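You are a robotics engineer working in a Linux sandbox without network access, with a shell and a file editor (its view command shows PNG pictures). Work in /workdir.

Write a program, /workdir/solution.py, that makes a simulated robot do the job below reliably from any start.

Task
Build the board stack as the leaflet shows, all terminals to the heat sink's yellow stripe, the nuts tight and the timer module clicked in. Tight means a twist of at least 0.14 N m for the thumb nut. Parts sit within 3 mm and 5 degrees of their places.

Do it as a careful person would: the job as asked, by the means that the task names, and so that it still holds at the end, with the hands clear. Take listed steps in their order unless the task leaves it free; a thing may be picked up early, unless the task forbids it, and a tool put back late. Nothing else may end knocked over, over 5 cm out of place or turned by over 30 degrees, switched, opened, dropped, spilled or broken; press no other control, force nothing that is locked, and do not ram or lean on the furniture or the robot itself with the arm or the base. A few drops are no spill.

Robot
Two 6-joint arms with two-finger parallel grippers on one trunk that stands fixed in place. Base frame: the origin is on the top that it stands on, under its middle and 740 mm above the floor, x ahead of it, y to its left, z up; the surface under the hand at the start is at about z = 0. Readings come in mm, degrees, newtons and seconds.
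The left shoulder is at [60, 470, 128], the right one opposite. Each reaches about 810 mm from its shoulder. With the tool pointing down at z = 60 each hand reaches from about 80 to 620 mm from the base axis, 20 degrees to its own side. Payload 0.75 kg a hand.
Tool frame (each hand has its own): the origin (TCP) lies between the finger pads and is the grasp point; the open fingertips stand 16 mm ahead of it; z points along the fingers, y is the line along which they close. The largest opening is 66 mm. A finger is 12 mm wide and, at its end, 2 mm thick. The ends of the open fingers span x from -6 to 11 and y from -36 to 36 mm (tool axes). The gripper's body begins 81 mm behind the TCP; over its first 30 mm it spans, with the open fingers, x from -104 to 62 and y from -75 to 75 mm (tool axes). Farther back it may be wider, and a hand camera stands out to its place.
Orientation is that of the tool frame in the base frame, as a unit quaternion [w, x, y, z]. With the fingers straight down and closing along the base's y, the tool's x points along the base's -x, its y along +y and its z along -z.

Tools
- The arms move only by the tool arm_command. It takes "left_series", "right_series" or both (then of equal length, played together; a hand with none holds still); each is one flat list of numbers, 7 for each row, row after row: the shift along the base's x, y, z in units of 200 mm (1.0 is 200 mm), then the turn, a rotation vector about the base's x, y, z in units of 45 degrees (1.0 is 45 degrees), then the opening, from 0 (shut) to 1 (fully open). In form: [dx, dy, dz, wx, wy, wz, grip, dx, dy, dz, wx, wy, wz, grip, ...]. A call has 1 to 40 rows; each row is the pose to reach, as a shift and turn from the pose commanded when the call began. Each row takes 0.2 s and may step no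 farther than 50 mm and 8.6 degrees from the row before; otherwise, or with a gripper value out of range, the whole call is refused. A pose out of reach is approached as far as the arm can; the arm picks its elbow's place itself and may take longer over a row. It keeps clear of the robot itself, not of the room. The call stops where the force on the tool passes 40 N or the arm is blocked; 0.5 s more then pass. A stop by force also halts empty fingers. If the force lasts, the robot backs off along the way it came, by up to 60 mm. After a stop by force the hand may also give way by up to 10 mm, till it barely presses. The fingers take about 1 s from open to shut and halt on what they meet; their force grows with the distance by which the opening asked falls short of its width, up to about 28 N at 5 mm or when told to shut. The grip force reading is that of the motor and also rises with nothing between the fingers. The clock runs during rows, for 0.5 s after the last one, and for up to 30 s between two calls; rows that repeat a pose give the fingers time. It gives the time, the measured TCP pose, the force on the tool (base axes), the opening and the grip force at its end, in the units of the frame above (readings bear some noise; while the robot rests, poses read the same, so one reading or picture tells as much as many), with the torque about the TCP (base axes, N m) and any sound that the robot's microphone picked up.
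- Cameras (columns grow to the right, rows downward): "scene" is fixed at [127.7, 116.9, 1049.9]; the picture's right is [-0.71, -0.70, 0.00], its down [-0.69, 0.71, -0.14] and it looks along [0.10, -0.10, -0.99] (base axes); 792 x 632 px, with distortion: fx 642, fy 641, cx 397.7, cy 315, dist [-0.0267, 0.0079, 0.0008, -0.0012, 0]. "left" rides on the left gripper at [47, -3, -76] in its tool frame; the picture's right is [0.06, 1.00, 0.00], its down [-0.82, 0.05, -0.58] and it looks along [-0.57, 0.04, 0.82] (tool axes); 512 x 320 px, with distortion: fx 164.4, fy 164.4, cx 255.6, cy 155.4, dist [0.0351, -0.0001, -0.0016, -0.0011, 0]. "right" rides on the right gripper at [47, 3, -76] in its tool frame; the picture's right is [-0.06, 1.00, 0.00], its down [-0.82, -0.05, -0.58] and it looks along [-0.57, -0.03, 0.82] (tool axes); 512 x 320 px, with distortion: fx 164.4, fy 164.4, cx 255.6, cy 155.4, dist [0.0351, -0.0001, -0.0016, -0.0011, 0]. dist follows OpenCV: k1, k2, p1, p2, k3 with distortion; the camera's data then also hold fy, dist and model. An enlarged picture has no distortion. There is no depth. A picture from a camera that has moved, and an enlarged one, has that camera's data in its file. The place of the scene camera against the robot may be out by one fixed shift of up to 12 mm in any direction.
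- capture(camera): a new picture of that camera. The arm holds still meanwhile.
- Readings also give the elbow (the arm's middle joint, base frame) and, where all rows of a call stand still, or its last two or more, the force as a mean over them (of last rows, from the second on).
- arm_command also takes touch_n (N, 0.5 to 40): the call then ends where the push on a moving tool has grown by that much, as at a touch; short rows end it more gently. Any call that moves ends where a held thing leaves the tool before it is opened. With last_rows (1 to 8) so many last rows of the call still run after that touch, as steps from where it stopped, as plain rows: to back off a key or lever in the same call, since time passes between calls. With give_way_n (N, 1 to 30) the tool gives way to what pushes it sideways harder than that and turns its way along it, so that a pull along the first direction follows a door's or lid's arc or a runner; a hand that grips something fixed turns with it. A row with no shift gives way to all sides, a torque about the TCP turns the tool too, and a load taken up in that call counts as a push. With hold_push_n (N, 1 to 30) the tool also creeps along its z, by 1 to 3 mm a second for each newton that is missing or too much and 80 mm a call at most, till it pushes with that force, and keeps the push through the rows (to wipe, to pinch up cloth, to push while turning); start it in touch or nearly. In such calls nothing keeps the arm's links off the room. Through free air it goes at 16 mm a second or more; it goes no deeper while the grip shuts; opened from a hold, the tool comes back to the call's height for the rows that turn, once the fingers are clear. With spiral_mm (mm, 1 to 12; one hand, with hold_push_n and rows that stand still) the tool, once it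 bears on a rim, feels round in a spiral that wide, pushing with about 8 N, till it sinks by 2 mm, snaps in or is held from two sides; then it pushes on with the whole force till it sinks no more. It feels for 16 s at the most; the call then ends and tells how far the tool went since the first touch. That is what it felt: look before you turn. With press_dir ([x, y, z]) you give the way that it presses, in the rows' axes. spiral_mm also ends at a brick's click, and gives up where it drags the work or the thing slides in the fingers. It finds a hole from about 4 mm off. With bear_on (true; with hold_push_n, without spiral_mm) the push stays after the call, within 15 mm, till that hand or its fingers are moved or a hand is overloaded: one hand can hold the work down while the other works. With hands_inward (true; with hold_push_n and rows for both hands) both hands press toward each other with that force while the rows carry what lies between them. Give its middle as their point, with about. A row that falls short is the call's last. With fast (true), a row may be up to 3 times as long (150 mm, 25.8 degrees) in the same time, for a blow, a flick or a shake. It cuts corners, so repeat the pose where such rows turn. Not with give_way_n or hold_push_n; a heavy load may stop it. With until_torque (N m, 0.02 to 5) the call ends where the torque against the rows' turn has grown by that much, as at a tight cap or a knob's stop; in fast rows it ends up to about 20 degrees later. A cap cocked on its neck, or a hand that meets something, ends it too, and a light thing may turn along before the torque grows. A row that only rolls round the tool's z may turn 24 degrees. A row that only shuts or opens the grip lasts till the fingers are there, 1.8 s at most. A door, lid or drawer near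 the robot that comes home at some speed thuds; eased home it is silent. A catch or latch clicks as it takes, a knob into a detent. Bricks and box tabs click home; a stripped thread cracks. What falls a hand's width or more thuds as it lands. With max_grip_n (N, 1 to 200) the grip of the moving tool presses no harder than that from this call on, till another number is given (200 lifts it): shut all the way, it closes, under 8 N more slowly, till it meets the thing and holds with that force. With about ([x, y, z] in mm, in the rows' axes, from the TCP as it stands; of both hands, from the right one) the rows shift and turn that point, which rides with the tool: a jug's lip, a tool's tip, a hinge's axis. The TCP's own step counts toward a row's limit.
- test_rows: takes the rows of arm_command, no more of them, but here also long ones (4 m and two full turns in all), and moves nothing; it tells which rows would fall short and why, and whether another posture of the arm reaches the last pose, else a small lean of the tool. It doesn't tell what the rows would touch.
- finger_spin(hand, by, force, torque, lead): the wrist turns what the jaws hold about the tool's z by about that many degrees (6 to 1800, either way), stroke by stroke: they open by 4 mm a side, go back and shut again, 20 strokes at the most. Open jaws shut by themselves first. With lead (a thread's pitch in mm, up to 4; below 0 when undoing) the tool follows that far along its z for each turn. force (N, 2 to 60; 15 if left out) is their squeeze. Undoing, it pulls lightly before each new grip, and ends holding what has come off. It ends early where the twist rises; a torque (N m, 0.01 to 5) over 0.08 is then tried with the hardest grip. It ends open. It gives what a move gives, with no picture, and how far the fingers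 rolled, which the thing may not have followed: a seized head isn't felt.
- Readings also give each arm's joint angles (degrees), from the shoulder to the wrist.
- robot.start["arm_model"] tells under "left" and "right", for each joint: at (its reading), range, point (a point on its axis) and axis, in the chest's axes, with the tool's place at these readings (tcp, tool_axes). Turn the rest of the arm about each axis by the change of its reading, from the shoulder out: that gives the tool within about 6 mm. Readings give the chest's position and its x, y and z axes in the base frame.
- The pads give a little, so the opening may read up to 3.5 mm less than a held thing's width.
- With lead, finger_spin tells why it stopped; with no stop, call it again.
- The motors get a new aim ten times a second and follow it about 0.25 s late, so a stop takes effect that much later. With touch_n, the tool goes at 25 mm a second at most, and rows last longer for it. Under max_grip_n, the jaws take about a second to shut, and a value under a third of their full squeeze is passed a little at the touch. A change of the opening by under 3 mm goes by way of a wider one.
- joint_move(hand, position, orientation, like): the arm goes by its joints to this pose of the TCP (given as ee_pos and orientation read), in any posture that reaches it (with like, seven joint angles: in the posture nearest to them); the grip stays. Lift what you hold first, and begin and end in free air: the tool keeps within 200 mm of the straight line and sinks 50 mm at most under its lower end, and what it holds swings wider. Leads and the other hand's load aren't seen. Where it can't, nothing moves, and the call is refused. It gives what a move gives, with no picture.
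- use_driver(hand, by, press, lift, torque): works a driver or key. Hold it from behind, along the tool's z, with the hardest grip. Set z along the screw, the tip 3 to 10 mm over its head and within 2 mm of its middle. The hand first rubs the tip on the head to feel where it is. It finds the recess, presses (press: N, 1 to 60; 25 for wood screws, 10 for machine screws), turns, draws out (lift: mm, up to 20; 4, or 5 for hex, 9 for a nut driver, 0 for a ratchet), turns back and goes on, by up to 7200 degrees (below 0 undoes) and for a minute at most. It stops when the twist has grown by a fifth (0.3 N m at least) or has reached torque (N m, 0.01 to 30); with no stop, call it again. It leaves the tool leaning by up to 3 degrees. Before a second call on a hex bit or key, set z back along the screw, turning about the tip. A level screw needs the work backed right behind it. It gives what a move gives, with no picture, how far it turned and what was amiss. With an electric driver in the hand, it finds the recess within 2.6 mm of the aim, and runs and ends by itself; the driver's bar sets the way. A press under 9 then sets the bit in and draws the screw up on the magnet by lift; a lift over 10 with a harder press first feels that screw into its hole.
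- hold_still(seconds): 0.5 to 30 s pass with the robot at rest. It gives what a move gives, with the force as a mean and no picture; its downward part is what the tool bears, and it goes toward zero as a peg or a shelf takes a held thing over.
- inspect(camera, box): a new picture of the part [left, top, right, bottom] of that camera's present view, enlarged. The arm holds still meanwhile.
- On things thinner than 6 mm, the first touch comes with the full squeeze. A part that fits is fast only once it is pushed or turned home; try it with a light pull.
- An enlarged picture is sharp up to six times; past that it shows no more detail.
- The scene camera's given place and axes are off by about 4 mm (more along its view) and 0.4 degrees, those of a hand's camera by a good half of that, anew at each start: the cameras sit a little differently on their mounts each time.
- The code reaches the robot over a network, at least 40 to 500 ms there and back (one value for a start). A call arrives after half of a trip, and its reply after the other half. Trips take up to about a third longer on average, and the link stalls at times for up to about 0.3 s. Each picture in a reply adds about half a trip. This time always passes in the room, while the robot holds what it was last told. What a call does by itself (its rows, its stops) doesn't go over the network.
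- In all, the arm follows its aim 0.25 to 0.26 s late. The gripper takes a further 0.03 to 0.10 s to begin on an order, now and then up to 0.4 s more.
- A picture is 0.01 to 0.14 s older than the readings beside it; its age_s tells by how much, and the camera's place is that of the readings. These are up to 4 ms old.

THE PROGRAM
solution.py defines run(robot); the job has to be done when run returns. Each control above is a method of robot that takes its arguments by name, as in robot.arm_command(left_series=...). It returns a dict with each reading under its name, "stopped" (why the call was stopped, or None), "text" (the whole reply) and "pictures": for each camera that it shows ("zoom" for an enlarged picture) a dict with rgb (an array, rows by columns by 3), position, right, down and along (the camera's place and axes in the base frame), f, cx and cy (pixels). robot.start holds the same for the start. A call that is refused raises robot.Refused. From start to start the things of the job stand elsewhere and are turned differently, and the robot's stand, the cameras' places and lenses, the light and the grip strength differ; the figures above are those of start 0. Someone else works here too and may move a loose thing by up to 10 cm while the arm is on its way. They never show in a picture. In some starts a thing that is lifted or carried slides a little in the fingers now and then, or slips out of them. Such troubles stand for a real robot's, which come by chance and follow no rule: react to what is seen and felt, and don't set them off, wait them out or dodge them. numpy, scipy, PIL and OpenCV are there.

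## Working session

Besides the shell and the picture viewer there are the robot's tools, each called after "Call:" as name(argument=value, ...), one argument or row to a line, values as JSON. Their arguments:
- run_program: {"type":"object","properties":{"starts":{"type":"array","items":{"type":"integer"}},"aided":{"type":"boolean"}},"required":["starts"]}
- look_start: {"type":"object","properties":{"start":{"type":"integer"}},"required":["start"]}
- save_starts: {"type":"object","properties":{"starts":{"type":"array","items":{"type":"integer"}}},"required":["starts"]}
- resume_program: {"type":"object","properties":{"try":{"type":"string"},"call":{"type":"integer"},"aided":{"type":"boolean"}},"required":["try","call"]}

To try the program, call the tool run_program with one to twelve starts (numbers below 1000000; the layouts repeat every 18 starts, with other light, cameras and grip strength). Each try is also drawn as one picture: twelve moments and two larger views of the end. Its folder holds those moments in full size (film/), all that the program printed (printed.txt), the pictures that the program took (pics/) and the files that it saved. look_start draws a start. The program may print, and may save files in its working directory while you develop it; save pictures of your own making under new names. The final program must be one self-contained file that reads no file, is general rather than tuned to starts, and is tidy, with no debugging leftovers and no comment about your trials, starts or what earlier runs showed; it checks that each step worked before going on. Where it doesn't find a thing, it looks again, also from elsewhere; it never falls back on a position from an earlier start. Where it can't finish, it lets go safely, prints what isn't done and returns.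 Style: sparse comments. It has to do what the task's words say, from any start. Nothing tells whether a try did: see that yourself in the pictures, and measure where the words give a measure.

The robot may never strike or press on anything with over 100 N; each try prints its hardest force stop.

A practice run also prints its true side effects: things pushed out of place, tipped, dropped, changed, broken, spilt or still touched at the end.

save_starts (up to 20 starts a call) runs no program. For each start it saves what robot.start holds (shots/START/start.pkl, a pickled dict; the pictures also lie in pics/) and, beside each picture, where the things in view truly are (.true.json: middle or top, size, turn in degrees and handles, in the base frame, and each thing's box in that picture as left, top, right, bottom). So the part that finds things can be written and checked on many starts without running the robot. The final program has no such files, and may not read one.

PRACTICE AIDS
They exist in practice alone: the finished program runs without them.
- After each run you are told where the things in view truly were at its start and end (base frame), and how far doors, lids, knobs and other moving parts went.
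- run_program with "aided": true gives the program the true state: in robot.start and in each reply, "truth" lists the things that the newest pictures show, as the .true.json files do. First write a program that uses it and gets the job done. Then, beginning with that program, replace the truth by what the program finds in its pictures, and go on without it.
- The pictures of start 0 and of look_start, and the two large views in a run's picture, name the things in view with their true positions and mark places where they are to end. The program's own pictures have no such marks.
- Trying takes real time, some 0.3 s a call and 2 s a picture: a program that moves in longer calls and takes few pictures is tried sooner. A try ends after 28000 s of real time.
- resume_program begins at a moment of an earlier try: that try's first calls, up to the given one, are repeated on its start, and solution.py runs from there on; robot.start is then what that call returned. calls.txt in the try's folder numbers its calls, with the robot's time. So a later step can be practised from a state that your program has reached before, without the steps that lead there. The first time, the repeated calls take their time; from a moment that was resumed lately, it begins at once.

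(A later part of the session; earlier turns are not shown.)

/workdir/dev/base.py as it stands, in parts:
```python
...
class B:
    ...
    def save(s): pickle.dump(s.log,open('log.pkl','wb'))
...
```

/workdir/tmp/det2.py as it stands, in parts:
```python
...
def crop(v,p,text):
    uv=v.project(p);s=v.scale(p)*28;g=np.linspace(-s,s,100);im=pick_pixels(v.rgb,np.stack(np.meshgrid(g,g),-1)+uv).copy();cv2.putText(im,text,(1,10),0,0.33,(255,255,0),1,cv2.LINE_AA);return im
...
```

Call:
run_program(
  starts=[147,148,149,150,151,152,153,154,155,156,157,158],
)

```text
start 147: the program ran to its end; ended at 1158 s after 663 calls; force stops 0; side effects: none; picture: runs/046_start147/film.png
truly, at the start (base frame, mm): stacking board middle [242.0, 297.0, 21.0], turned -161.0 degrees; stacking board middle [21.0, 256.0, 18.0], turned 169.0 degrees; stacking board middle [35.0, 126.0, 9.0], turned -9.0 degrees; spacer middle [106.0, 45.0, 12.0], turned -77.0 degrees; spacer middle [272.0, -306.0, 18.0], turned -128.0 degrees; spacer middle [-75.0, -162.0, 12.0], turned -9.0 degrees; spacer middle [330.0, -408.0, 12.0], turned 95.0 degrees; spacer middle [472.0, -217.0, 12.0], turned -177.0 degrees; spacer middle [319.0, -47.0, 12.0], turned -15.0 degrees; spacer middle [420.0, -284.0, 12.0], turned 180.0 degrees; spacer middle [371.0, -324.0, 12.0], turned -176.0 degrees; thumb nut middle [17.0, -201.0, 7.0], turned -57.0 degrees; thumb nut middle [345.0, -164.0, 7.0], turned -106.0 degrees; thumb nut middle [234.0, -153.0, 7.0], turned 92.0 degrees; thumb nut middle [131.0, -128.0, 7.0], turned -123.0 degrees; timer module middle [313.0, 16.0, 14.0], turned 121.0 degrees
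truly, at the end (base frame, mm): stacking board middle [207.0, -10.0, 41.0], turned -90.0 degrees; stacking board middle [208.0, -11.0, 67.0], turned -90.0 degrees; stacking board middle [208.0, -11.0, 94.0], turned -90.0 degrees; spacer middle [229.0, 52.0, 73.0], turned -173.0 degrees; spacer middle [230.0, -73.0, 46.0], turned -54.0 degrees; spacer middle [185.0, 52.0, 46.0], turned 155.0 degrees; spacer middle [186.0, 52.0, 73.0], turned -89.0 degrees; spacer middle [185.0, -74.0, 46.0], turned 4.0 degrees; spacer middle [229.0, -73.0, 73.0], turned -133.0 degrees; spacer middle [186.0, -73.0, 73.0], turned -126.0 degrees; thumb nut middle [229.0, -74.0, 94.0], turned 18.0 degrees; thumb nut middle [185.0, -74.0, 94.0], turned 68.0 degrees; thumb nut middle [229.0, 52.0, 94.0], turned -137.0 degrees; thumb nut middle [185.0, 52.0, 94.0], turned -9.0 degrees; timer module middle [220.0, -11.0, 102.0], turned -90.0 degrees; notebook middle [468.0, 470.0, 7.0], turned -96.0 degrees

start 148: the program ran to its end; ended at 1031 s after 566 calls; force stops 0; side effects: none; picture: runs/046_start148/film.png
truly, at the start (base frame, mm): stacking board middle [276.0, 308.0, 17.0], turned -104.0 degrees; stacking board middle [4.0, 173.0, 20.0], turned 59.0 degrees; stacking board middle [130.0, 248.0, 23.0], turned -86.0 degrees; spacer middle [54.0, -125.0, 12.0], turned 175.0 degrees; spacer middle [195.0, -370.0, 12.0], turned -148.0 degrees; spacer middle [135.0, -195.0, 12.0], turned 28.0 degrees; spacer middle [291.0, -52.0, 12.0], turned 27.0 degrees; spacer middle [74.0, -70.0, 12.0], turned 6.0 degrees; spacer middle [94.0, 5.0, 12.0], turned 41.0 degrees; spacer middle [134.0, 67.0, 12.0], turned 42.0 degrees; thumb nut middle [199.0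, 163.0, 7.0], turned -164.0 degrees; thumb nut middle [93.0, -123.0, 7.0], turned 53.0 degrees; thumb nut middle [228.0, -249.0, 13.0], turned -133.0 degrees; thumb nut middle [432.0, -245.0, 7.0], turned 105.0 degrees; timer module middle [67.0, -334.0, 14.0], turned -111.0 degrees; leaflet middle [454.0, 27.0, 133.0], turned -95.0 degrees
truly, at the end (base frame, mm): stacking board middle [207.0, -10.0, 41.0], turned -90.0 degrees; stacking board middle [207.0, -10.0, 67.0], turned -90.0 degrees; stacking board middle [207.0, -10.0, 94.0], turned -90.0 degrees; spacer middle [185.0, 53.0, 73.0], turned 160.0 degrees; spacer middle [229.0, -73.0, 73.0], turned -101.0 degrees; spacer middle [229.0, -73.0, 46.0], turned 28.0 degrees; spacer middle [185.0, -73.0, 73.0], turned 55.0 degrees; spacer middle [186.0, -73.0, 46.0], turned -10.0 degrees; spacer middle [185.0, 53.0, 46.0], turned 41.0 degrees; thumb nut middle [230.0, 53.0, 94.0], turned -69.0 degrees; thumb nut middle [229.0, -73.0, 94.0], turned 106.0 degrees; thumb nut middle [185.0, -73.0, 94.0], turned -14.0 degrees; thumb nut middle [186.0, 53.0, 94.0], turned 151.0 degrees; timer module middle [219.0, -10.0, 102.0], turned -91.0 degrees; notebook middle [468.0, 470.0, 7.0], turned -96.0 degrees; peg plate middle [240.0, -225.0, 7.0], turned -89.0 degrees

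start 149: the program ran to its end; ended at 1163 s after 607 calls; force stops 0; side effects: none; picture: runs/046_start149/film.png
truly, at the start (base frame, mm): stacking board middle [382.0, 298.0, 19.0], turned 4.0 degrees; stacking board middle [82.0, 279.0, 18.0], turned 174.0 degrees; stacking board middle [252.0, 265.0, 23.0], turned -104.0 degrees; spacer middle [147.0, -358.0, 12.0], turned -112.0 degrees; spacer middle [269.0, -103.0, 6.0], turned 1.0 degrees; spacer middle [413.0, -72.0, 12.0], turned -35.0 degrees; spacer middle [113.0, -142.0, 12.0], turned -137.0 degrees; spacer middle [393.0, 11.0, 12.0], turned -5.0 degrees; spacer middle [402.0, 163.0, 12.0], turned 164.0 degrees; spacer middle [420.0, 109.0, 12.0], turned 104.0 degrees; spacer middle [272.0, -175.0, 18.0], turned -130.0 degrees; thumb nut middle [462.0, -224.0, 7.0], turned 121.0 degrees; thumb nut middle [198.0, -164.0, 7.0], turned 109.0 degrees; thumb nut middle [180.0, -241.0, 7.0], turned -38.0 degrees; thumb nut middle [187.0, -89.0, 7.0], turned -28.0 degrees; timer module middle [341.0, -340.0, 14.0], turned 118.0 degrees
truly, at the end (base frame, mm): stacking board middle [309.0, 40.0, 41.0], turned -90.0 degrees; stacking board middle [308.0, 40.0, 67.0], turned -90.0 degrees; stacking board middle [309.0, 41.0, 94.0], turned -91.0 degrees; spacer middle [287.0, -23.0, 46.0], turned 8.0 degrees; spacer middle [287.0, -22.0, 73.0], turned 82.0 degrees; spacer middle [330.0, -22.0, 73.0], turned -19.0 degrees; spacer middle [330.0, 103.0, 73.0], turned -1.0 degrees; spacer middle [287.0, 103.0, 46.0], turned 105.0 degrees; spacer middle [330.0, -23.0, 46.0], turned -105.0 degrees; thumb nut middle [287.0, -22.0, 94.0], turned -129.0 degrees; thumb nut middle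 [331.0, -22.0, 94.0], turned -154.0 degrees; thumb nut middle [287.0, 104.0, 94.0], turned 103.0 degrees; thumb nut middle [331.0, 104.0, 94.0], turned -51.0 degrees; timer module middle [321.0, 40.0, 102.0], turned -91.0 degrees; board rest middle [252.0, 265.0, 7.0], turned -104.0 degrees; peg plate middle [310.0, -212.0, 7.0], turned -89.0 degrees

start 150: the program ran to its end; ended at 1186 s after 662 calls; force stops 0; side effects: none; picture: runs/046_start150/film.png
truly, at the start (base frame, mm): stacking board middle [404.0, 259.0, 19.0], turned -122.0 degrees; stacking board middle [239.0, 334.0, 18.0], turned 64.0 degrees; stacking board middle [314.0, 487.0, 18.0], turned 135.0 degrees; spacer middle [272.0, -15.0, 12.0], turned -68.0 degrees; spacer middle [418.0, -253.0, 18.0], turned 178.0 degrees; spacer middle [456.0, 18.0, 12.0], turned -1.0 degrees; spacer middle [309.0, -173.0, 18.0], turned 156.0 degrees; spacer middle [533.0, -134.0, 12.0], turned 151.0 degrees; spacer middle [207.0, -153.0, 12.0], turned 141.0 degrees; spacer middle [211.0, 91.0, 12.0], turned 62.0 degrees; spacer middle [180.0, -111.0, 12.0], turned 111.0 degrees; thumb nut middle [211.0, -275.0, 7.0], turned -37.0 degrees; thumb nut middle [255.0, -234.0, 7.0], turned 64.0 degrees; thumb nut middle [459.0, 55.0, 7.0], turned -155.0 degrees; thumb nut middle [463.0, -299.0, 7.0], turned -178.0 degrees; timer module middle [399.0, -292.0, 14.0], turned -105.0 degrees
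truly, at the end (base frame, mm): stacking board middle [358.0, 91.0, 41.0], turned -90.0 degrees; stacking board middle [359.0, 91.0, 67.0], turned -90.0 degrees; stacking board middle [358.0, 91.0, 94.0], turned -90.0 degrees; spacer middle [336.0, 153.0, 46.0], turned -53.0 degrees; spacer middle [337.0, 28.0, 73.0], turned -173.0 degrees; spacer middle [380.0, 153.0, 73.0], turned -1.0 degrees; spacer middle [380.0, 28.0, 46.0], turned 160.0 degrees; spacer middle [337.0, 154.0, 73.0], turned -134.0 degrees; spacer middle [380.0, 28.0, 73.0], turned 80.0 degrees; spacer middle [336.0, 28.0, 46.0], turned 125.0 degrees; thumb nut middle [381.0, 28.0, 94.0], turned 127.0 degrees; thumb nut middle [337.0, 154.0, 94.0], turned -124.0 degrees; thumb nut middle [381.0, 154.0, 94.0], turned 167.0 degrees; thumb nut middle [337.0, 28.0, 94.0], turned 9.0 degrees; timer module middle [370.0, 91.0, 102.0], turned -91.0 degrees; board rest middle [346.0, 385.0, 7.0], turned -110.0 degrees

start 151: the program ran to its end; ended at 1213 s after 577 calls; force stops 0; side effects: none; picture: runs/046_start151/film.png
truly, at the start (base frame, mm): stacking board middle [286.0, 247.0, 23.0], turned 131.0 degrees; stacking board middle [124.0, 197.0, 17.0], turned 97.0 degrees; stacking board middle [368.0, 88.0, 9.0], turned -90.0 degrees; spacer middle [367.0, -216.0, 12.0], turned -14.0 degrees; spacer middle [223.0, -198.0, 18.0], turned -151.0 degrees; spacer middle [192.0, -237.0, 18.0], turned -99.0 degrees; spacer middle [124.0, -24.0, 12.0], turned 149.0 degrees; spacer middle [362.0, -75.0, 12.0], turned -66.0 degrees; spacer middle [15.0, -273.0, 12.0], turned -108.0 degrees; spacer middle [446.0, -258.0, 12.0], turned -46.0 degrees; spacer middle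 [87.0, -98.0, 12.0], turned 66.0 degrees; thumb nut middle [359.0, -131.0, 7.0], turned -52.0 degrees; thumb nut middle [250.0, -118.0, 13.0], turned -147.0 degrees; thumb nut middle [165.0, -75.0, 7.0], turned 155.0 degrees; thumb nut middle [56.0, -49.0, 7.0], turned -98.0 degrees; timer module middle [367.0, -261.0, 14.0], turned 135.0 degrees
truly, at the end (base frame, mm): stacking board middle [259.0, 40.0, 41.0], turned -90.0 degrees; stacking board middle [258.0, 39.0, 67.0], turned -90.0 degrees; stacking board middle [258.0, 40.0, 94.0], turned -90.0 degrees; spacer middle [236.0, -23.0, 46.0], turned 14.0 degrees; spacer middle [236.0, 102.0, 73.0], turned -51.0 degrees; spacer middle [236.0, -23.0, 73.0], turned -52.0 degrees; spacer middle [279.0, -23.0, 73.0], turned -152.0 degrees; spacer middle [280.0, -24.0, 46.0], turned -3.0 degrees; spacer middle [237.0, 102.0, 46.0], turned 96.0 degrees; thumb nut middle [280.0, -24.0, 94.0], turned 66.0 degrees; thumb nut middle [236.0, -23.0, 94.0], turned -105.0 degrees; thumb nut middle [236.0, 103.0, 94.0], turned 120.0 degrees; thumb nut middle [280.0, 102.0, 94.0], turned 8.0 degrees; timer module middle [270.0, 40.0, 102.0], turned -90.0 degrees; board rest middle [261.0, 280.0, 7.0], turned -99.0 degrees; peg plate middle [261.0, -210.0, 7.0], turned -90.0 degrees

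start 152: the program ran to its end; ended at 1216 s after 627 calls; force stops 0; side effects: none; picture: runs/046_start152/film.png
truly, at the start (base frame, mm): stacking board middle [430.0, 252.0, 16.0], turned 30.0 degrees; stacking board middle [155.0, 310.0, 21.0], turned 109.0 degrees; stacking board middle [263.0, 260.0, 23.0], turned -92.0 degrees; spacer middle [452.0, -55.0, 12.0], turned -155.0 degrees; spacer middle [229.0, 50.0, 12.0], turned -25.0 degrees; spacer middle [249.0, -385.0, 18.0], turned -38.0 degrees; spacer middle [92.0, -107.0, 12.0], turned -175.0 degrees; spacer middle [320.0, -403.0, 18.0], turned -135.0 degrees; spacer middle [197.0, -18.0, 12.0], turned 111.0 degrees; spacer middle [213.0, -213.0, 12.0], turned -65.0 degrees; spacer middle [428.0, -23.0, 12.0], turned -158.0 degrees; thumb nut middle [184.0, -76.0, 7.0], turned 106.0 degrees; thumb nut middle [432.0, -99.0, 7.0], turned 95.0 degrees; thumb nut middle [281.0, -183.0, 7.0], turned -16.0 degrees; thumb nut middle [163.0, -372.0, 7.0], turned -6.0 degrees; heat sink middle [308.0, -60.0, 49.0], turned -90.0 degrees
truly, at the end (base frame, mm): stacking board middle [308.0, -60.0, 41.0], turned -90.0 degrees; stacking board middle [307.0, -60.0, 67.0], turned -90.0 degrees; stacking board middle [308.0, -60.0, 94.0], turned -91.0 degrees; spacer middle [330.0, 2.0, 73.0], turned -142.0 degrees; spacer middle [286.0, -123.0, 73.0], turned -8.0 degrees; spacer middle [286.0, 2.0, 46.0], turned 176.0 degrees; spacer middle [329.0, -123.0, 73.0], turned -101.0 degrees; spacer middle [286.0, -123.0, 46.0], turned 79.0 degrees; spacer middle [329.0, -123.0, 46.0], turned -79.0 degrees; spacer middle [286.0, 3.0, 73.0], turned -142.0 degrees; thumb nut middle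 [330.0, 3.0, 94.0], turned -159.0 degrees; thumb nut middle [286.0, -123.0, 94.0], turned -148.0 degrees; thumb nut middle [286.0, 3.0, 94.0], turned 98.0 degrees; thumb nut middle [330.0, -123.0, 94.0], turned 109.0 degrees; timer module middle [320.0, -60.0, 102.0], turned -91.0 degrees; peg plate middle [312.0, -316.0, 7.0], turned -91.0 degrees

start 153: the program ran to its end; ended at 1211 s after 589 calls; force stops 0; side effects: none; picture: runs/046_start153/film.png
truly, at the start (base frame, mm): stacking board middle [447.0, 313.0, 16.0], turned -100.0 degrees; stacking board middle [124.0, 309.0, 17.0], turned -177.0 degrees; stacking board middle [277.0, 288.0, 23.0], turned 77.0 degrees; spacer middle [385.0, 103.0, 6.0], turned -180.0 degrees; spacer middle [218.0, 17.0, 12.0], turned -160.0 degrees; spacer middle [487.0, -327.0, 12.0], turned -136.0 degrees; spacer middle [469.0, -140.0, 12.0], turned 30.0 degrees; spacer middle [175.0, -227.0, 12.0], turned 30.0 degrees; spacer middle [239.0, -34.0, 12.0], turned -100.0 degrees; spacer middle [477.0, -32.0, 12.0], turned 90.0 degrees; spacer middle [399.0, -135.0, 12.0], turned 161.0 degrees; thumb nut middle [231.0, -388.0, 7.0], turned -118.0 degrees; thumb nut middle [497.0, -95.0, 7.0], turned -135.0 degrees; thumb nut middle [430.0, 5.0, 7.0], turned -150.0 degrees; thumb nut middle [172.0, -181.0, 7.0], turned -13.0 degrees; timer module middle [169.0, 25.0, 14.0], turned 175.0 degrees
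truly, at the end (base frame, mm): stacking board middle [358.0, -9.0, 41.0], turned -90.0 degrees; stacking board middle [359.0, -9.0, 67.0], turned -90.0 degrees; stacking board middle [358.0, -10.0, 94.0], turned -90.0 degrees; spacer middle [336.0, 53.0, 46.0], turned 53.0 degrees; spacer middle [381.0, -73.0, 46.0], turned -105.0 degrees; spacer middle [381.0, -72.0, 73.0], turned 42.0 degrees; spacer middle [337.0, -73.0, 46.0], turned 15.0 degrees; spacer middle [337.0, -73.0, 73.0], turned 105.0 degrees; spacer middle [337.0, 53.0, 73.0], turned -178.0 degrees; thumb nut middle [337.0, 54.0, 94.0], turned 59.0 degrees; thumb nut middle [337.0, -72.0, 94.0], turned -167.0 degrees; thumb nut middle [381.0, 54.0, 94.0], turned -151.0 degrees; thumb nut middle [381.0, -72.0, 94.0], turned 74.0 degrees; timer module middle [370.0, -10.0, 102.0], turned -90.0 degrees; board rest middle [284.0, 279.0, 7.0], turned -102.0 degrees; peg plate middle [361.0, -260.0, 7.0], turned -90.0 degrees

start 154: the program ran to its end; ended at 1289 s after 664 calls; force stops 0; side effects: none; picture: runs/046_start154/film.png
truly, at the start (base frame, mm): stacking board middle [397.0, 383.0, 19.0], turned 29.0 degrees; stacking board middle [124.0, 262.0, 17.0], turned -149.0 degrees; stacking board middle [299.0, 289.0, 23.0], turned -73.0 degrees; spacer middle [263.0, -254.0, 12.0], turned -91.0 degrees; spacer middle [263.0, -53.0, 12.0], turned -69.0 degrees; spacer middle [476.0, -313.0, 12.0], turned 74.0 degrees; spacer middle [116.0, -116.0, 12.0], turned 128.0 degrees; spacer middle [379.0, 114.0, 12.0], turned -26.0 degrees; spacer middle [386.0, 170.0, 12.0], turned 59.0 degrees; spacer middle [268.0, -393.0, 12.0], turned 149.0 degrees; spacer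 middle [108.0, -291.0, 12.0], turned -67.0 degrees; thumb nut middle [182.0, -129.0, 7.0], turned 86.0 degrees; thumb nut middle [453.0, -48.0, 7.0], turned -118.0 degrees; thumb nut middle [163.0, -290.0, 7.0], turned -125.0 degrees; thumb nut middle [484.0, -429.0, 7.0], turned -37.0 degrees; timer module middle [157.0, -12.0, 14.0], turned 128.0 degrees
truly, at the end (base frame, mm): stacking board middle [358.0, -9.0, 41.0], turned -90.0 degrees; stacking board middle [358.0, -9.0, 67.0], turned -90.0 degrees; stacking board middle [358.0, -9.0, 94.0], turned -90.0 degrees; spacer middle [336.0, 54.0, 73.0], turned -31.0 degrees; spacer middle [336.0, -72.0, 46.0], turned -74.0 degrees; spacer middle [336.0, 54.0, 46.0], turned -24.0 degrees; spacer middle [380.0, 54.0, 46.0], turned 18.0 degrees; spacer middle [336.0, -72.0, 73.0], turned -84.0 degrees; thumb nut middle [336.0, 54.0, 94.0], turned -129.0 degrees; thumb nut middle [336.0, -72.0, 94.0], turned -149.0 degrees; thumb nut middle [380.0, -72.0, 94.0], turned -23.0 degrees; thumb nut middle [380.0, 54.0, 94.0], turned 169.0 degrees; timer module middle [370.0, -8.0, 102.0], turned -90.0 degrees; board rest middle [299.0, 289.0, 7.0], turned -73.0 degrees; peg plate middle [360.0, -260.0, 7.0], turned -90.0 degrees; notebook middle [618.0, 470.0, 7.0], turned -96.0 degrees

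start 155: the program ran to its end; ended at 1180 s after 658 calls; force stops 0; side effects: none; picture: runs/046_start155/film.png
truly, at the start (base frame, mm): stacking board middle [472.0, 370.0, 9.0], turned 165.0 degrees; stacking board middle [183.0, 230.0, 18.0], turned -22.0 degrees; stacking board middle [410.0, 183.0, 9.0], turned 17.0 degrees; spacer middle [460.0, 11.0, 12.0], turned -92.0 degrees; spacer middle [520.0, -298.0, 12.0], turned 71.0 degrees; spacer middle [486.0, -304.0, 12.0], turned -170.0 degrees; spacer middle [188.0, -218.0, 12.0], turned 152.0 degrees; spacer middle [467.0, -87.0, 12.0], turned -160.0 degrees; spacer middle [495.0, -118.0, 12.0], turned -160.0 degrees; spacer middle [163.0, -339.0, 12.0], turned -32.0 degrees; spacer middle [463.0, -232.0, 12.0], turned 133.0 degrees; thumb nut middle [261.0, -225.0, 7.0], turned 14.0 degrees; thumb nut middle [477.0, -24.0, 7.0], turned -164.0 degrees; thumb nut middle [192.0, -284.0, 7.0], turned -34.0 degrees; thumb nut middle [183.0, -149.0, 7.0], turned -90.0 degrees; timer module middle [427.0, -45.0, 14.0], turned -125.0 degrees
truly, at the end (base frame, mm): stacking board middle [359.0, -10.0, 41.0], turned -90.0 degrees; stacking board middle [359.0, -10.0, 67.0], turned -90.0 degrees; stacking board middle [358.0, -9.0, 94.0], turned -91.0 degrees; spacer middle [337.0, 53.0, 73.0], turned -108.0 degrees; spacer middle [380.0, 53.0, 73.0], turned 70.0 degrees; spacer middle [381.0, 53.0, 46.0], turned -171.0 degrees; spacer middle [336.0, -72.0, 73.0], turned -146.0 degrees; spacer middle [336.0, -73.0, 46.0], turned 150.0 degrees; thumb nut middle [381.0, 53.0, 94.0], turned 150.0 degrees; thumb nut middle [336.0, -73.0, 94.0], turned -64.0 degrees; thumb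 nut middle [337.0, 53.0, 94.0], turned 127.0 degrees; thumb nut middle [380.0, -73.0, 94.0], turned -8.0 degrees; timer module middle [370.0, -9.0, 102.0], turned -90.0 degrees; board rest middle [353.0, 277.0, 7.0], turned -89.0 degrees; peg plate middle [361.0, -260.0, 7.0], turned -90.0 degrees; notebook middle [597.0, 503.0, 7.0], turned -95.0 degrees

start 156: the program ran to its end; ended at 1371 s after 695 calls; force stops 0; side effects: none; picture: runs/046_start156/film.png
truly, at the start (base frame, mm): stacking board middle [298.0, 345.0, 19.0], turned -106.0 degrees; stacking board middle [6.0, 241.0, 16.0], turned 151.0 degrees; stacking board middle [206.0, 274.0, 23.0], turned -93.0 degrees; spacer middle [382.0, -45.0, 12.0], turned -132.0 degrees; spacer middle [352.0, 137.0, 12.0], turned -53.0 degrees; spacer middle [126.0, 30.0, 12.0], turned -12.0 degrees; spacer middle [146.0, -240.0, 12.0], turned 52.0 degrees; spacer middle [387.0, 30.0, 12.0], turned -103.0 degrees; spacer middle [278.0, -201.0, 18.0], turned -143.0 degrees; spacer middle [324.0, -237.0, 18.0], turned 3.0 degrees; spacer middle [376.0, -182.0, 12.0], turned -132.0 degrees; thumb nut middle [151.0, -171.0, 7.0], turned 40.0 degrees; thumb nut middle [12.0, -148.0, 7.0], turned 146.0 degrees; thumb nut middle [72.0, -299.0, 7.0], turned 177.0 degrees; thumb nut middle [286.0, -439.0, 7.0], turned 57.0 degrees; timer module middle [375.0, -224.0, 14.0], turned -103.0 degrees
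truly, at the end (base frame, mm): stacking board middle [257.0, -11.0, 41.0], turned -90.0 degrees; stacking board middle [257.0, -10.0, 67.0], turned -90.0 degrees; stacking board middle [257.0, -11.0, 94.0], turned -90.0 degrees; spacer middle [235.0, -73.0, 73.0], turned -118.0 degrees; spacer middle [235.0, 53.0, 46.0], turned -65.0 degrees; spacer middle [280.0, -73.0, 73.0], turned 36.0 degrees; spacer middle [279.0, 52.0, 73.0], turned -120.0 degrees; spacer middle [236.0, 53.0, 73.0], turned -127.0 degrees; spacer middle [235.0, -73.0, 46.0], turned 35.0 degrees; spacer middle [279.0, -73.0, 46.0], turned -117.0 degrees; thumb nut middle [279.0, 53.0, 94.0], turned 180.0 degrees; thumb nut middle [235.0, 53.0, 94.0], turned -170.0 degrees; thumb nut middle [279.0, -73.0, 94.0], turned -105.0 degrees; thumb nut middle [235.0, -73.0, 94.0], turned 4.0 degrees; timer module middle [269.0, -10.0, 102.0], turned -90.0 degrees; peg plate middle [261.0, -260.0, 7.0], turned -90.0 degrees

start 157: the program ran to its end; ended at 1100 s after 593 calls; force stops 0; side effects: none; picture: runs/046_start157/film.png
truly, at the start (base frame, mm): stacking board middle [266.0, 337.0, 23.0], turned -4.0 degrees; stacking board middle [48.0, 310.0, 23.0], turned -70.0 degrees; stacking board middle [150.0, 285.0, 23.0], turned -83.0 degrees; spacer middle [227.0, -128.0, 6.0], turned 6.0 degrees; spacer middle [224.0, -300.0, 18.0], turned 75.0 degrees; spacer middle [382.0, -158.0, 12.0], turned 29.0 degrees; spacer middle [282.0, -204.0, 18.0], turned 88.0 degrees; spacer middle [285.0, 148.0, 12.0], turned 168.0 degrees; spacer middle [164.0, -114.0, 12.0], turned 71.0 degrees; spacer middle [371.0, -369.0, 12.0], turned -81.0 degrees; spacer middle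 [394.0, 19.0, 12.0], turned -134.0 degrees; thumb nut middle [74.0, -356.0, 7.0], turned -133.0 degrees; thumb nut middle [139.0, -78.0, 7.0], turned -84.0 degrees; thumb nut middle [59.0, -138.0, 7.0], turned -94.0 degrees; thumb nut middle [353.0, -7.0, 7.0], turned -93.0 degrees; timer module middle [444.0, -367.0, 14.0], turned 11.0 degrees
truly, at the end (base frame, mm): stacking board middle [257.0, -10.0, 41.0], turned -90.0 degrees; stacking board middle [258.0, -11.0, 67.0], turned -90.0 degrees; stacking board middle [258.0, -11.0, 94.0], turned -90.0 degrees; spacer middle [279.0, -74.0, 46.0], turned -173.0 degrees; spacer middle [235.0, -74.0, 73.0], turned 88.0 degrees; spacer middle [236.0, 52.0, 46.0], turned 51.0 degrees; spacer middle [235.0, -74.0, 46.0], turned 99.0 degrees; spacer middle [279.0, 52.0, 46.0], turned 168.0 degrees; spacer middle [236.0, 52.0, 73.0], turned 70.0 degrees; spacer middle [279.0, -74.0, 73.0], turned -38.0 degrees; spacer middle [279.0, 52.0, 73.0], turned -149.0 degrees; thumb nut middle [279.0, -74.0, 94.0], turned -54.0 degrees; thumb nut middle [280.0, 52.0, 94.0], turned -101.0 degrees; thumb nut middle [236.0, 53.0, 94.0], turned -5.0 degrees; thumb nut middle [235.0, -73.0, 94.0], turned -128.0 degrees; timer module middle [270.0, -10.0, 102.0], turned -91.0 degrees

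start 158: the program ran to its end; ended at 1087 s after 554 calls; force stops 0; side effects: none; picture: runs/046_start158/film.png
truly, at the start (base frame, mm): stacking board middle [331.0, 346.0, 21.0], turned -31.0 degrees; stacking board middle [30.0, 287.0, 18.0], turned -32.0 degrees; stacking board middle [195.0, 320.0, 23.0], turned -94.0 degrees; spacer middle [298.0, -74.0, 18.0], turned 72.0 degrees; spacer middle [108.0, -60.0, 12.0], turned 157.0 degrees; spacer middle [80.0, 28.0, 12.0], turned 142.0 degrees; spacer middle [377.0, -85.0, 12.0], turned 146.0 degrees; spacer middle [397.0, -135.0, 12.0], turned -158.0 degrees; spacer middle [138.0, -249.0, 12.0], turned 55.0 degrees; spacer middle [253.0, -126.0, 18.0], turned 61.0 degrees; spacer middle [328.0, -111.0, 18.0], turned 48.0 degrees; thumb nut middle [260.0, 224.0, 7.0], turned -52.0 degrees; thumb nut middle [160.0, -307.0, 7.0], turned 149.0 degrees; thumb nut middle [107.0, -156.0, 7.0], turned 70.0 degrees; thumb nut middle [380.0, 1.0, 7.0], turned -21.0 degrees; timer module middle [164.0, 93.0, 14.0], turned -176.0 degrees
truly, at the end (base frame, mm): stacking board middle [259.0, 90.0, 41.0], turned -90.0 degrees; stacking board middle [258.0, 90.0, 67.0], turned -91.0 degrees; stacking board middle [257.0, 90.0, 94.0], turned -91.0 degrees; spacer middle [279.0, 26.0, 46.0], turned 110.0 degrees; spacer middle [236.0, 153.0, 46.0], turned 172.0 degrees; spacer middle [236.0, 27.0, 73.0], turned 163.0 degrees; spacer middle [279.0, 27.0, 73.0], turned -144.0 degrees; spacer middle [236.0, 153.0, 73.0], turned 113.0 degrees; spacer middle [236.0, 27.0, 46.0], turned 63.0 degrees; thumb nut middle [281.0, 152.0, 94.0], turned 41.0 degrees; thumb nut middle [236.0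, 27.0, 94.0], turned -97.0 degrees; thumb nut middle [280.0, 26.0, 94.0], turned 153.0 degrees; thumb nut middle [237.0, 153.0, 94.0], turned -82.0 degrees; timer module middle [269.0, 89.0, 102.0], turned -91.0 degrees; board rest middle [195.0, 320.0, 7.0], turned -94.0 degrees; notebook middle [518.0, 570.0, 7.0], turned -96.0 degrees
```

```bash
cd /workdir; for d in runs/046_*; do echo "$d: $(cat $d/printed.txt | head -c 300)"; done; ls runs/046_start147 runs/046_start147/film; python3 -c "
from PIL import Image
import glob
for f in sorted(glob.glob('runs/046_start147/film/*'))[-3:]+['runs/046_start147/film.png']:
    try: print(f, Image.open(f).size)
    except Exception as e: print(f,e)
"; cmp solution.py runs/046_start147/solution.py && echo same
```

```text
runs/046_start147: 
runs/046_start148: 
runs/046_start149: 
runs/046_start150: 
runs/046_start151: 
runs/046_start152: 
runs/046_start153: 
runs/046_start154: 
runs/046_start155: 
runs/046_start156: 
runs/046_start157: 
runs/046_start158: 
runs/046_start147:
calls.txt
film
film.png
pics
printed.txt
solution.py

runs/046_start147/film:
00_0s.png
01_61s.png
02_103s.png
03_177s.png
04_247s.png
05_387s.png
06_445s.png
07_595s.png
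08_742s.png
09_930s.png
10_1045s.png
11_1158s.png
runs/046_start147/film/09_930s.png (640, 400)
runs/046_start147/film/10_1045s.png (640, 400)
runs/046_start147/film/11_1158s.png (640, 400)
runs/046_start147/film.png (1280, 1000)
same
```

View /workdir/runs/046_start154/film.png

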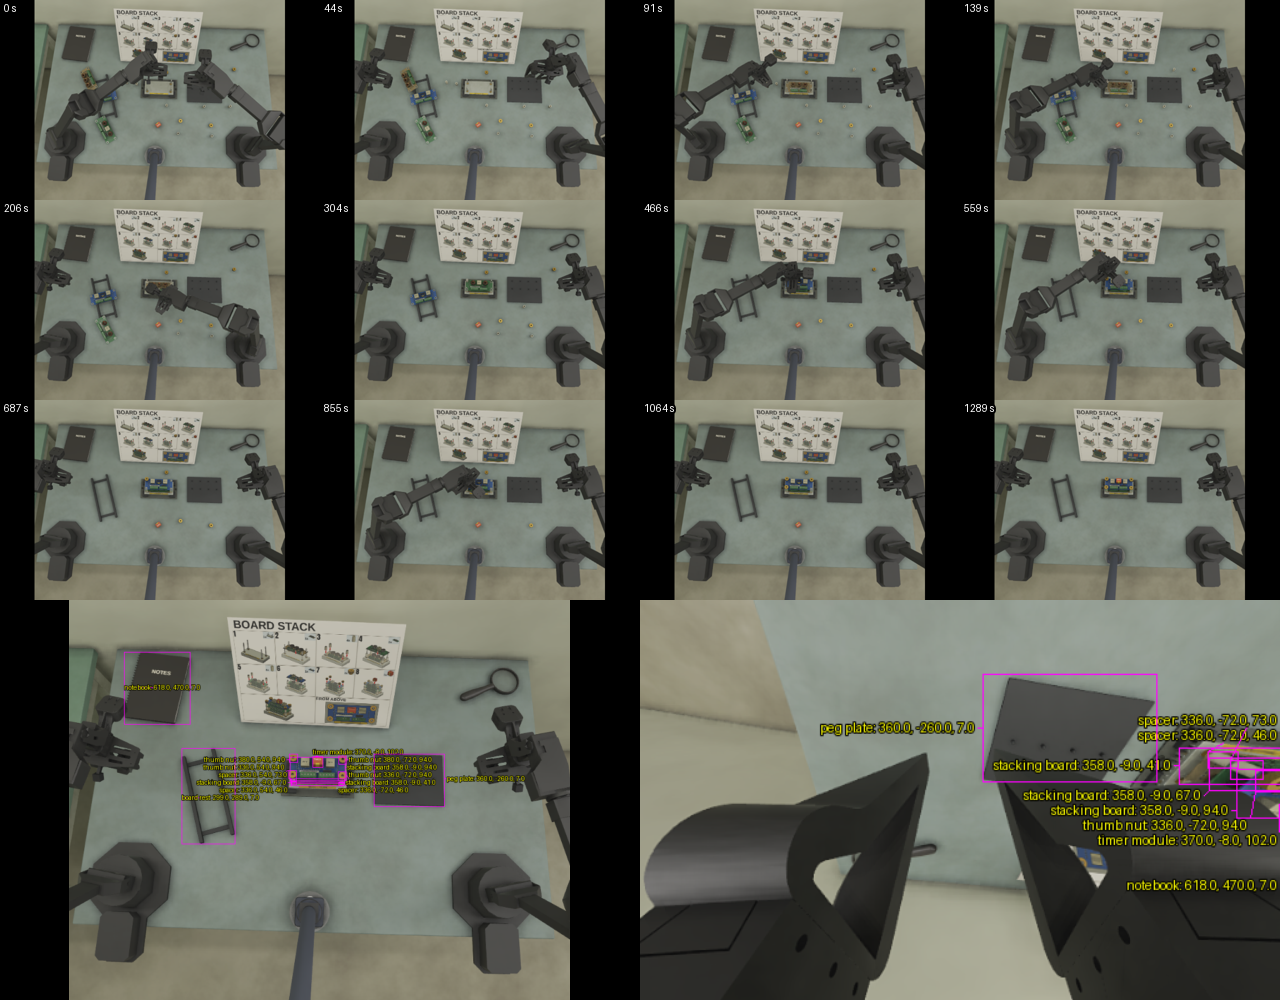

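```bash
cd /workdir && python3 - <<'E'
from PIL import Image, ImageDraw
import glob
W=Image.new('RGB',(4*500,3*400))
Z=Image.new('RGB',(4*512,3*320))
for i,s in enumerate(range(147,159)):
    f=sorted(glob.glob(f'runs/046_start{s}/film/*'))[-1]
    im=Image.open(f).convert('RGB').crop((70,0,570,400)); ImageDraw.Draw(im).text((5,5),str(s),fill='yellow')
    W.paste(im,(i%4*500,i//4*400))
    p=sorted(glob.glob(f'runs/046_start{s}/pics/*.png'))
    print(s,len(p),p[-1])
    im=Image.open(p[-1]).convert('RGB').resize((512,320)); ImageDraw.Draw(im).text((5,5),str(s),fill='yellow')
    Z.paste(im,(i%4*512,i//4*320))
W.save('tmp/ends046.png'); Z.save('tmp/last046.png')
E
tail -25 runs/046_start156/calls.txt
```

```text
147 157 runs/046_start147/pics/715_zoom.png
148 137 runs/046_start148/pics/615_zoom.png
149 139 runs/046_start149/pics/656_zoom.png
150 152 runs/046_start150/pics/714_zoom.png
151 137 runs/046_start151/pics/625_zoom.png
152 156 runs/046_start152/pics/678_zoom.png
153 140 runs/046_start153/pics/642_zoom.png
154 140 runs/046_start154/pics/716_zoom.png
155 151 runs/046_start155/pics/710_zoom.png
156 170 runs/046_start156/pics/752_zoom.png
157 137 runs/046_start157/pics/641_zoom.png
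158 136 runs/046_start158/pics/603_zoom.png
671 1328.3 s arm_command
672 1328.6 s inspect
673 1331.6 s arm_command
674 1331.9 s capture
675 1334.6 s arm_command
676 1336.5 s arm_command
677 1336.8 s inspect
678 1339.3 s arm_command
679 1341.9 s arm_command
680 1344.6 s arm_command
681 1344.9 s inspect
682 1347.7 s arm_command
683 1349.1 s arm_command
684 1350.9 s arm_command
685 1354.0 s arm_command
686 1354.2 s inspect
687 1356.0 s hold_still
688 1356.2 s inspect
689 1359.2 s arm_command
690 1361.2 s arm_command
691 1364.4 s arm_command
692 1365.6 s arm_command
693 1367.0 s arm_command
694 1367.3 s inspect
695 1370.4 s arm_command
```

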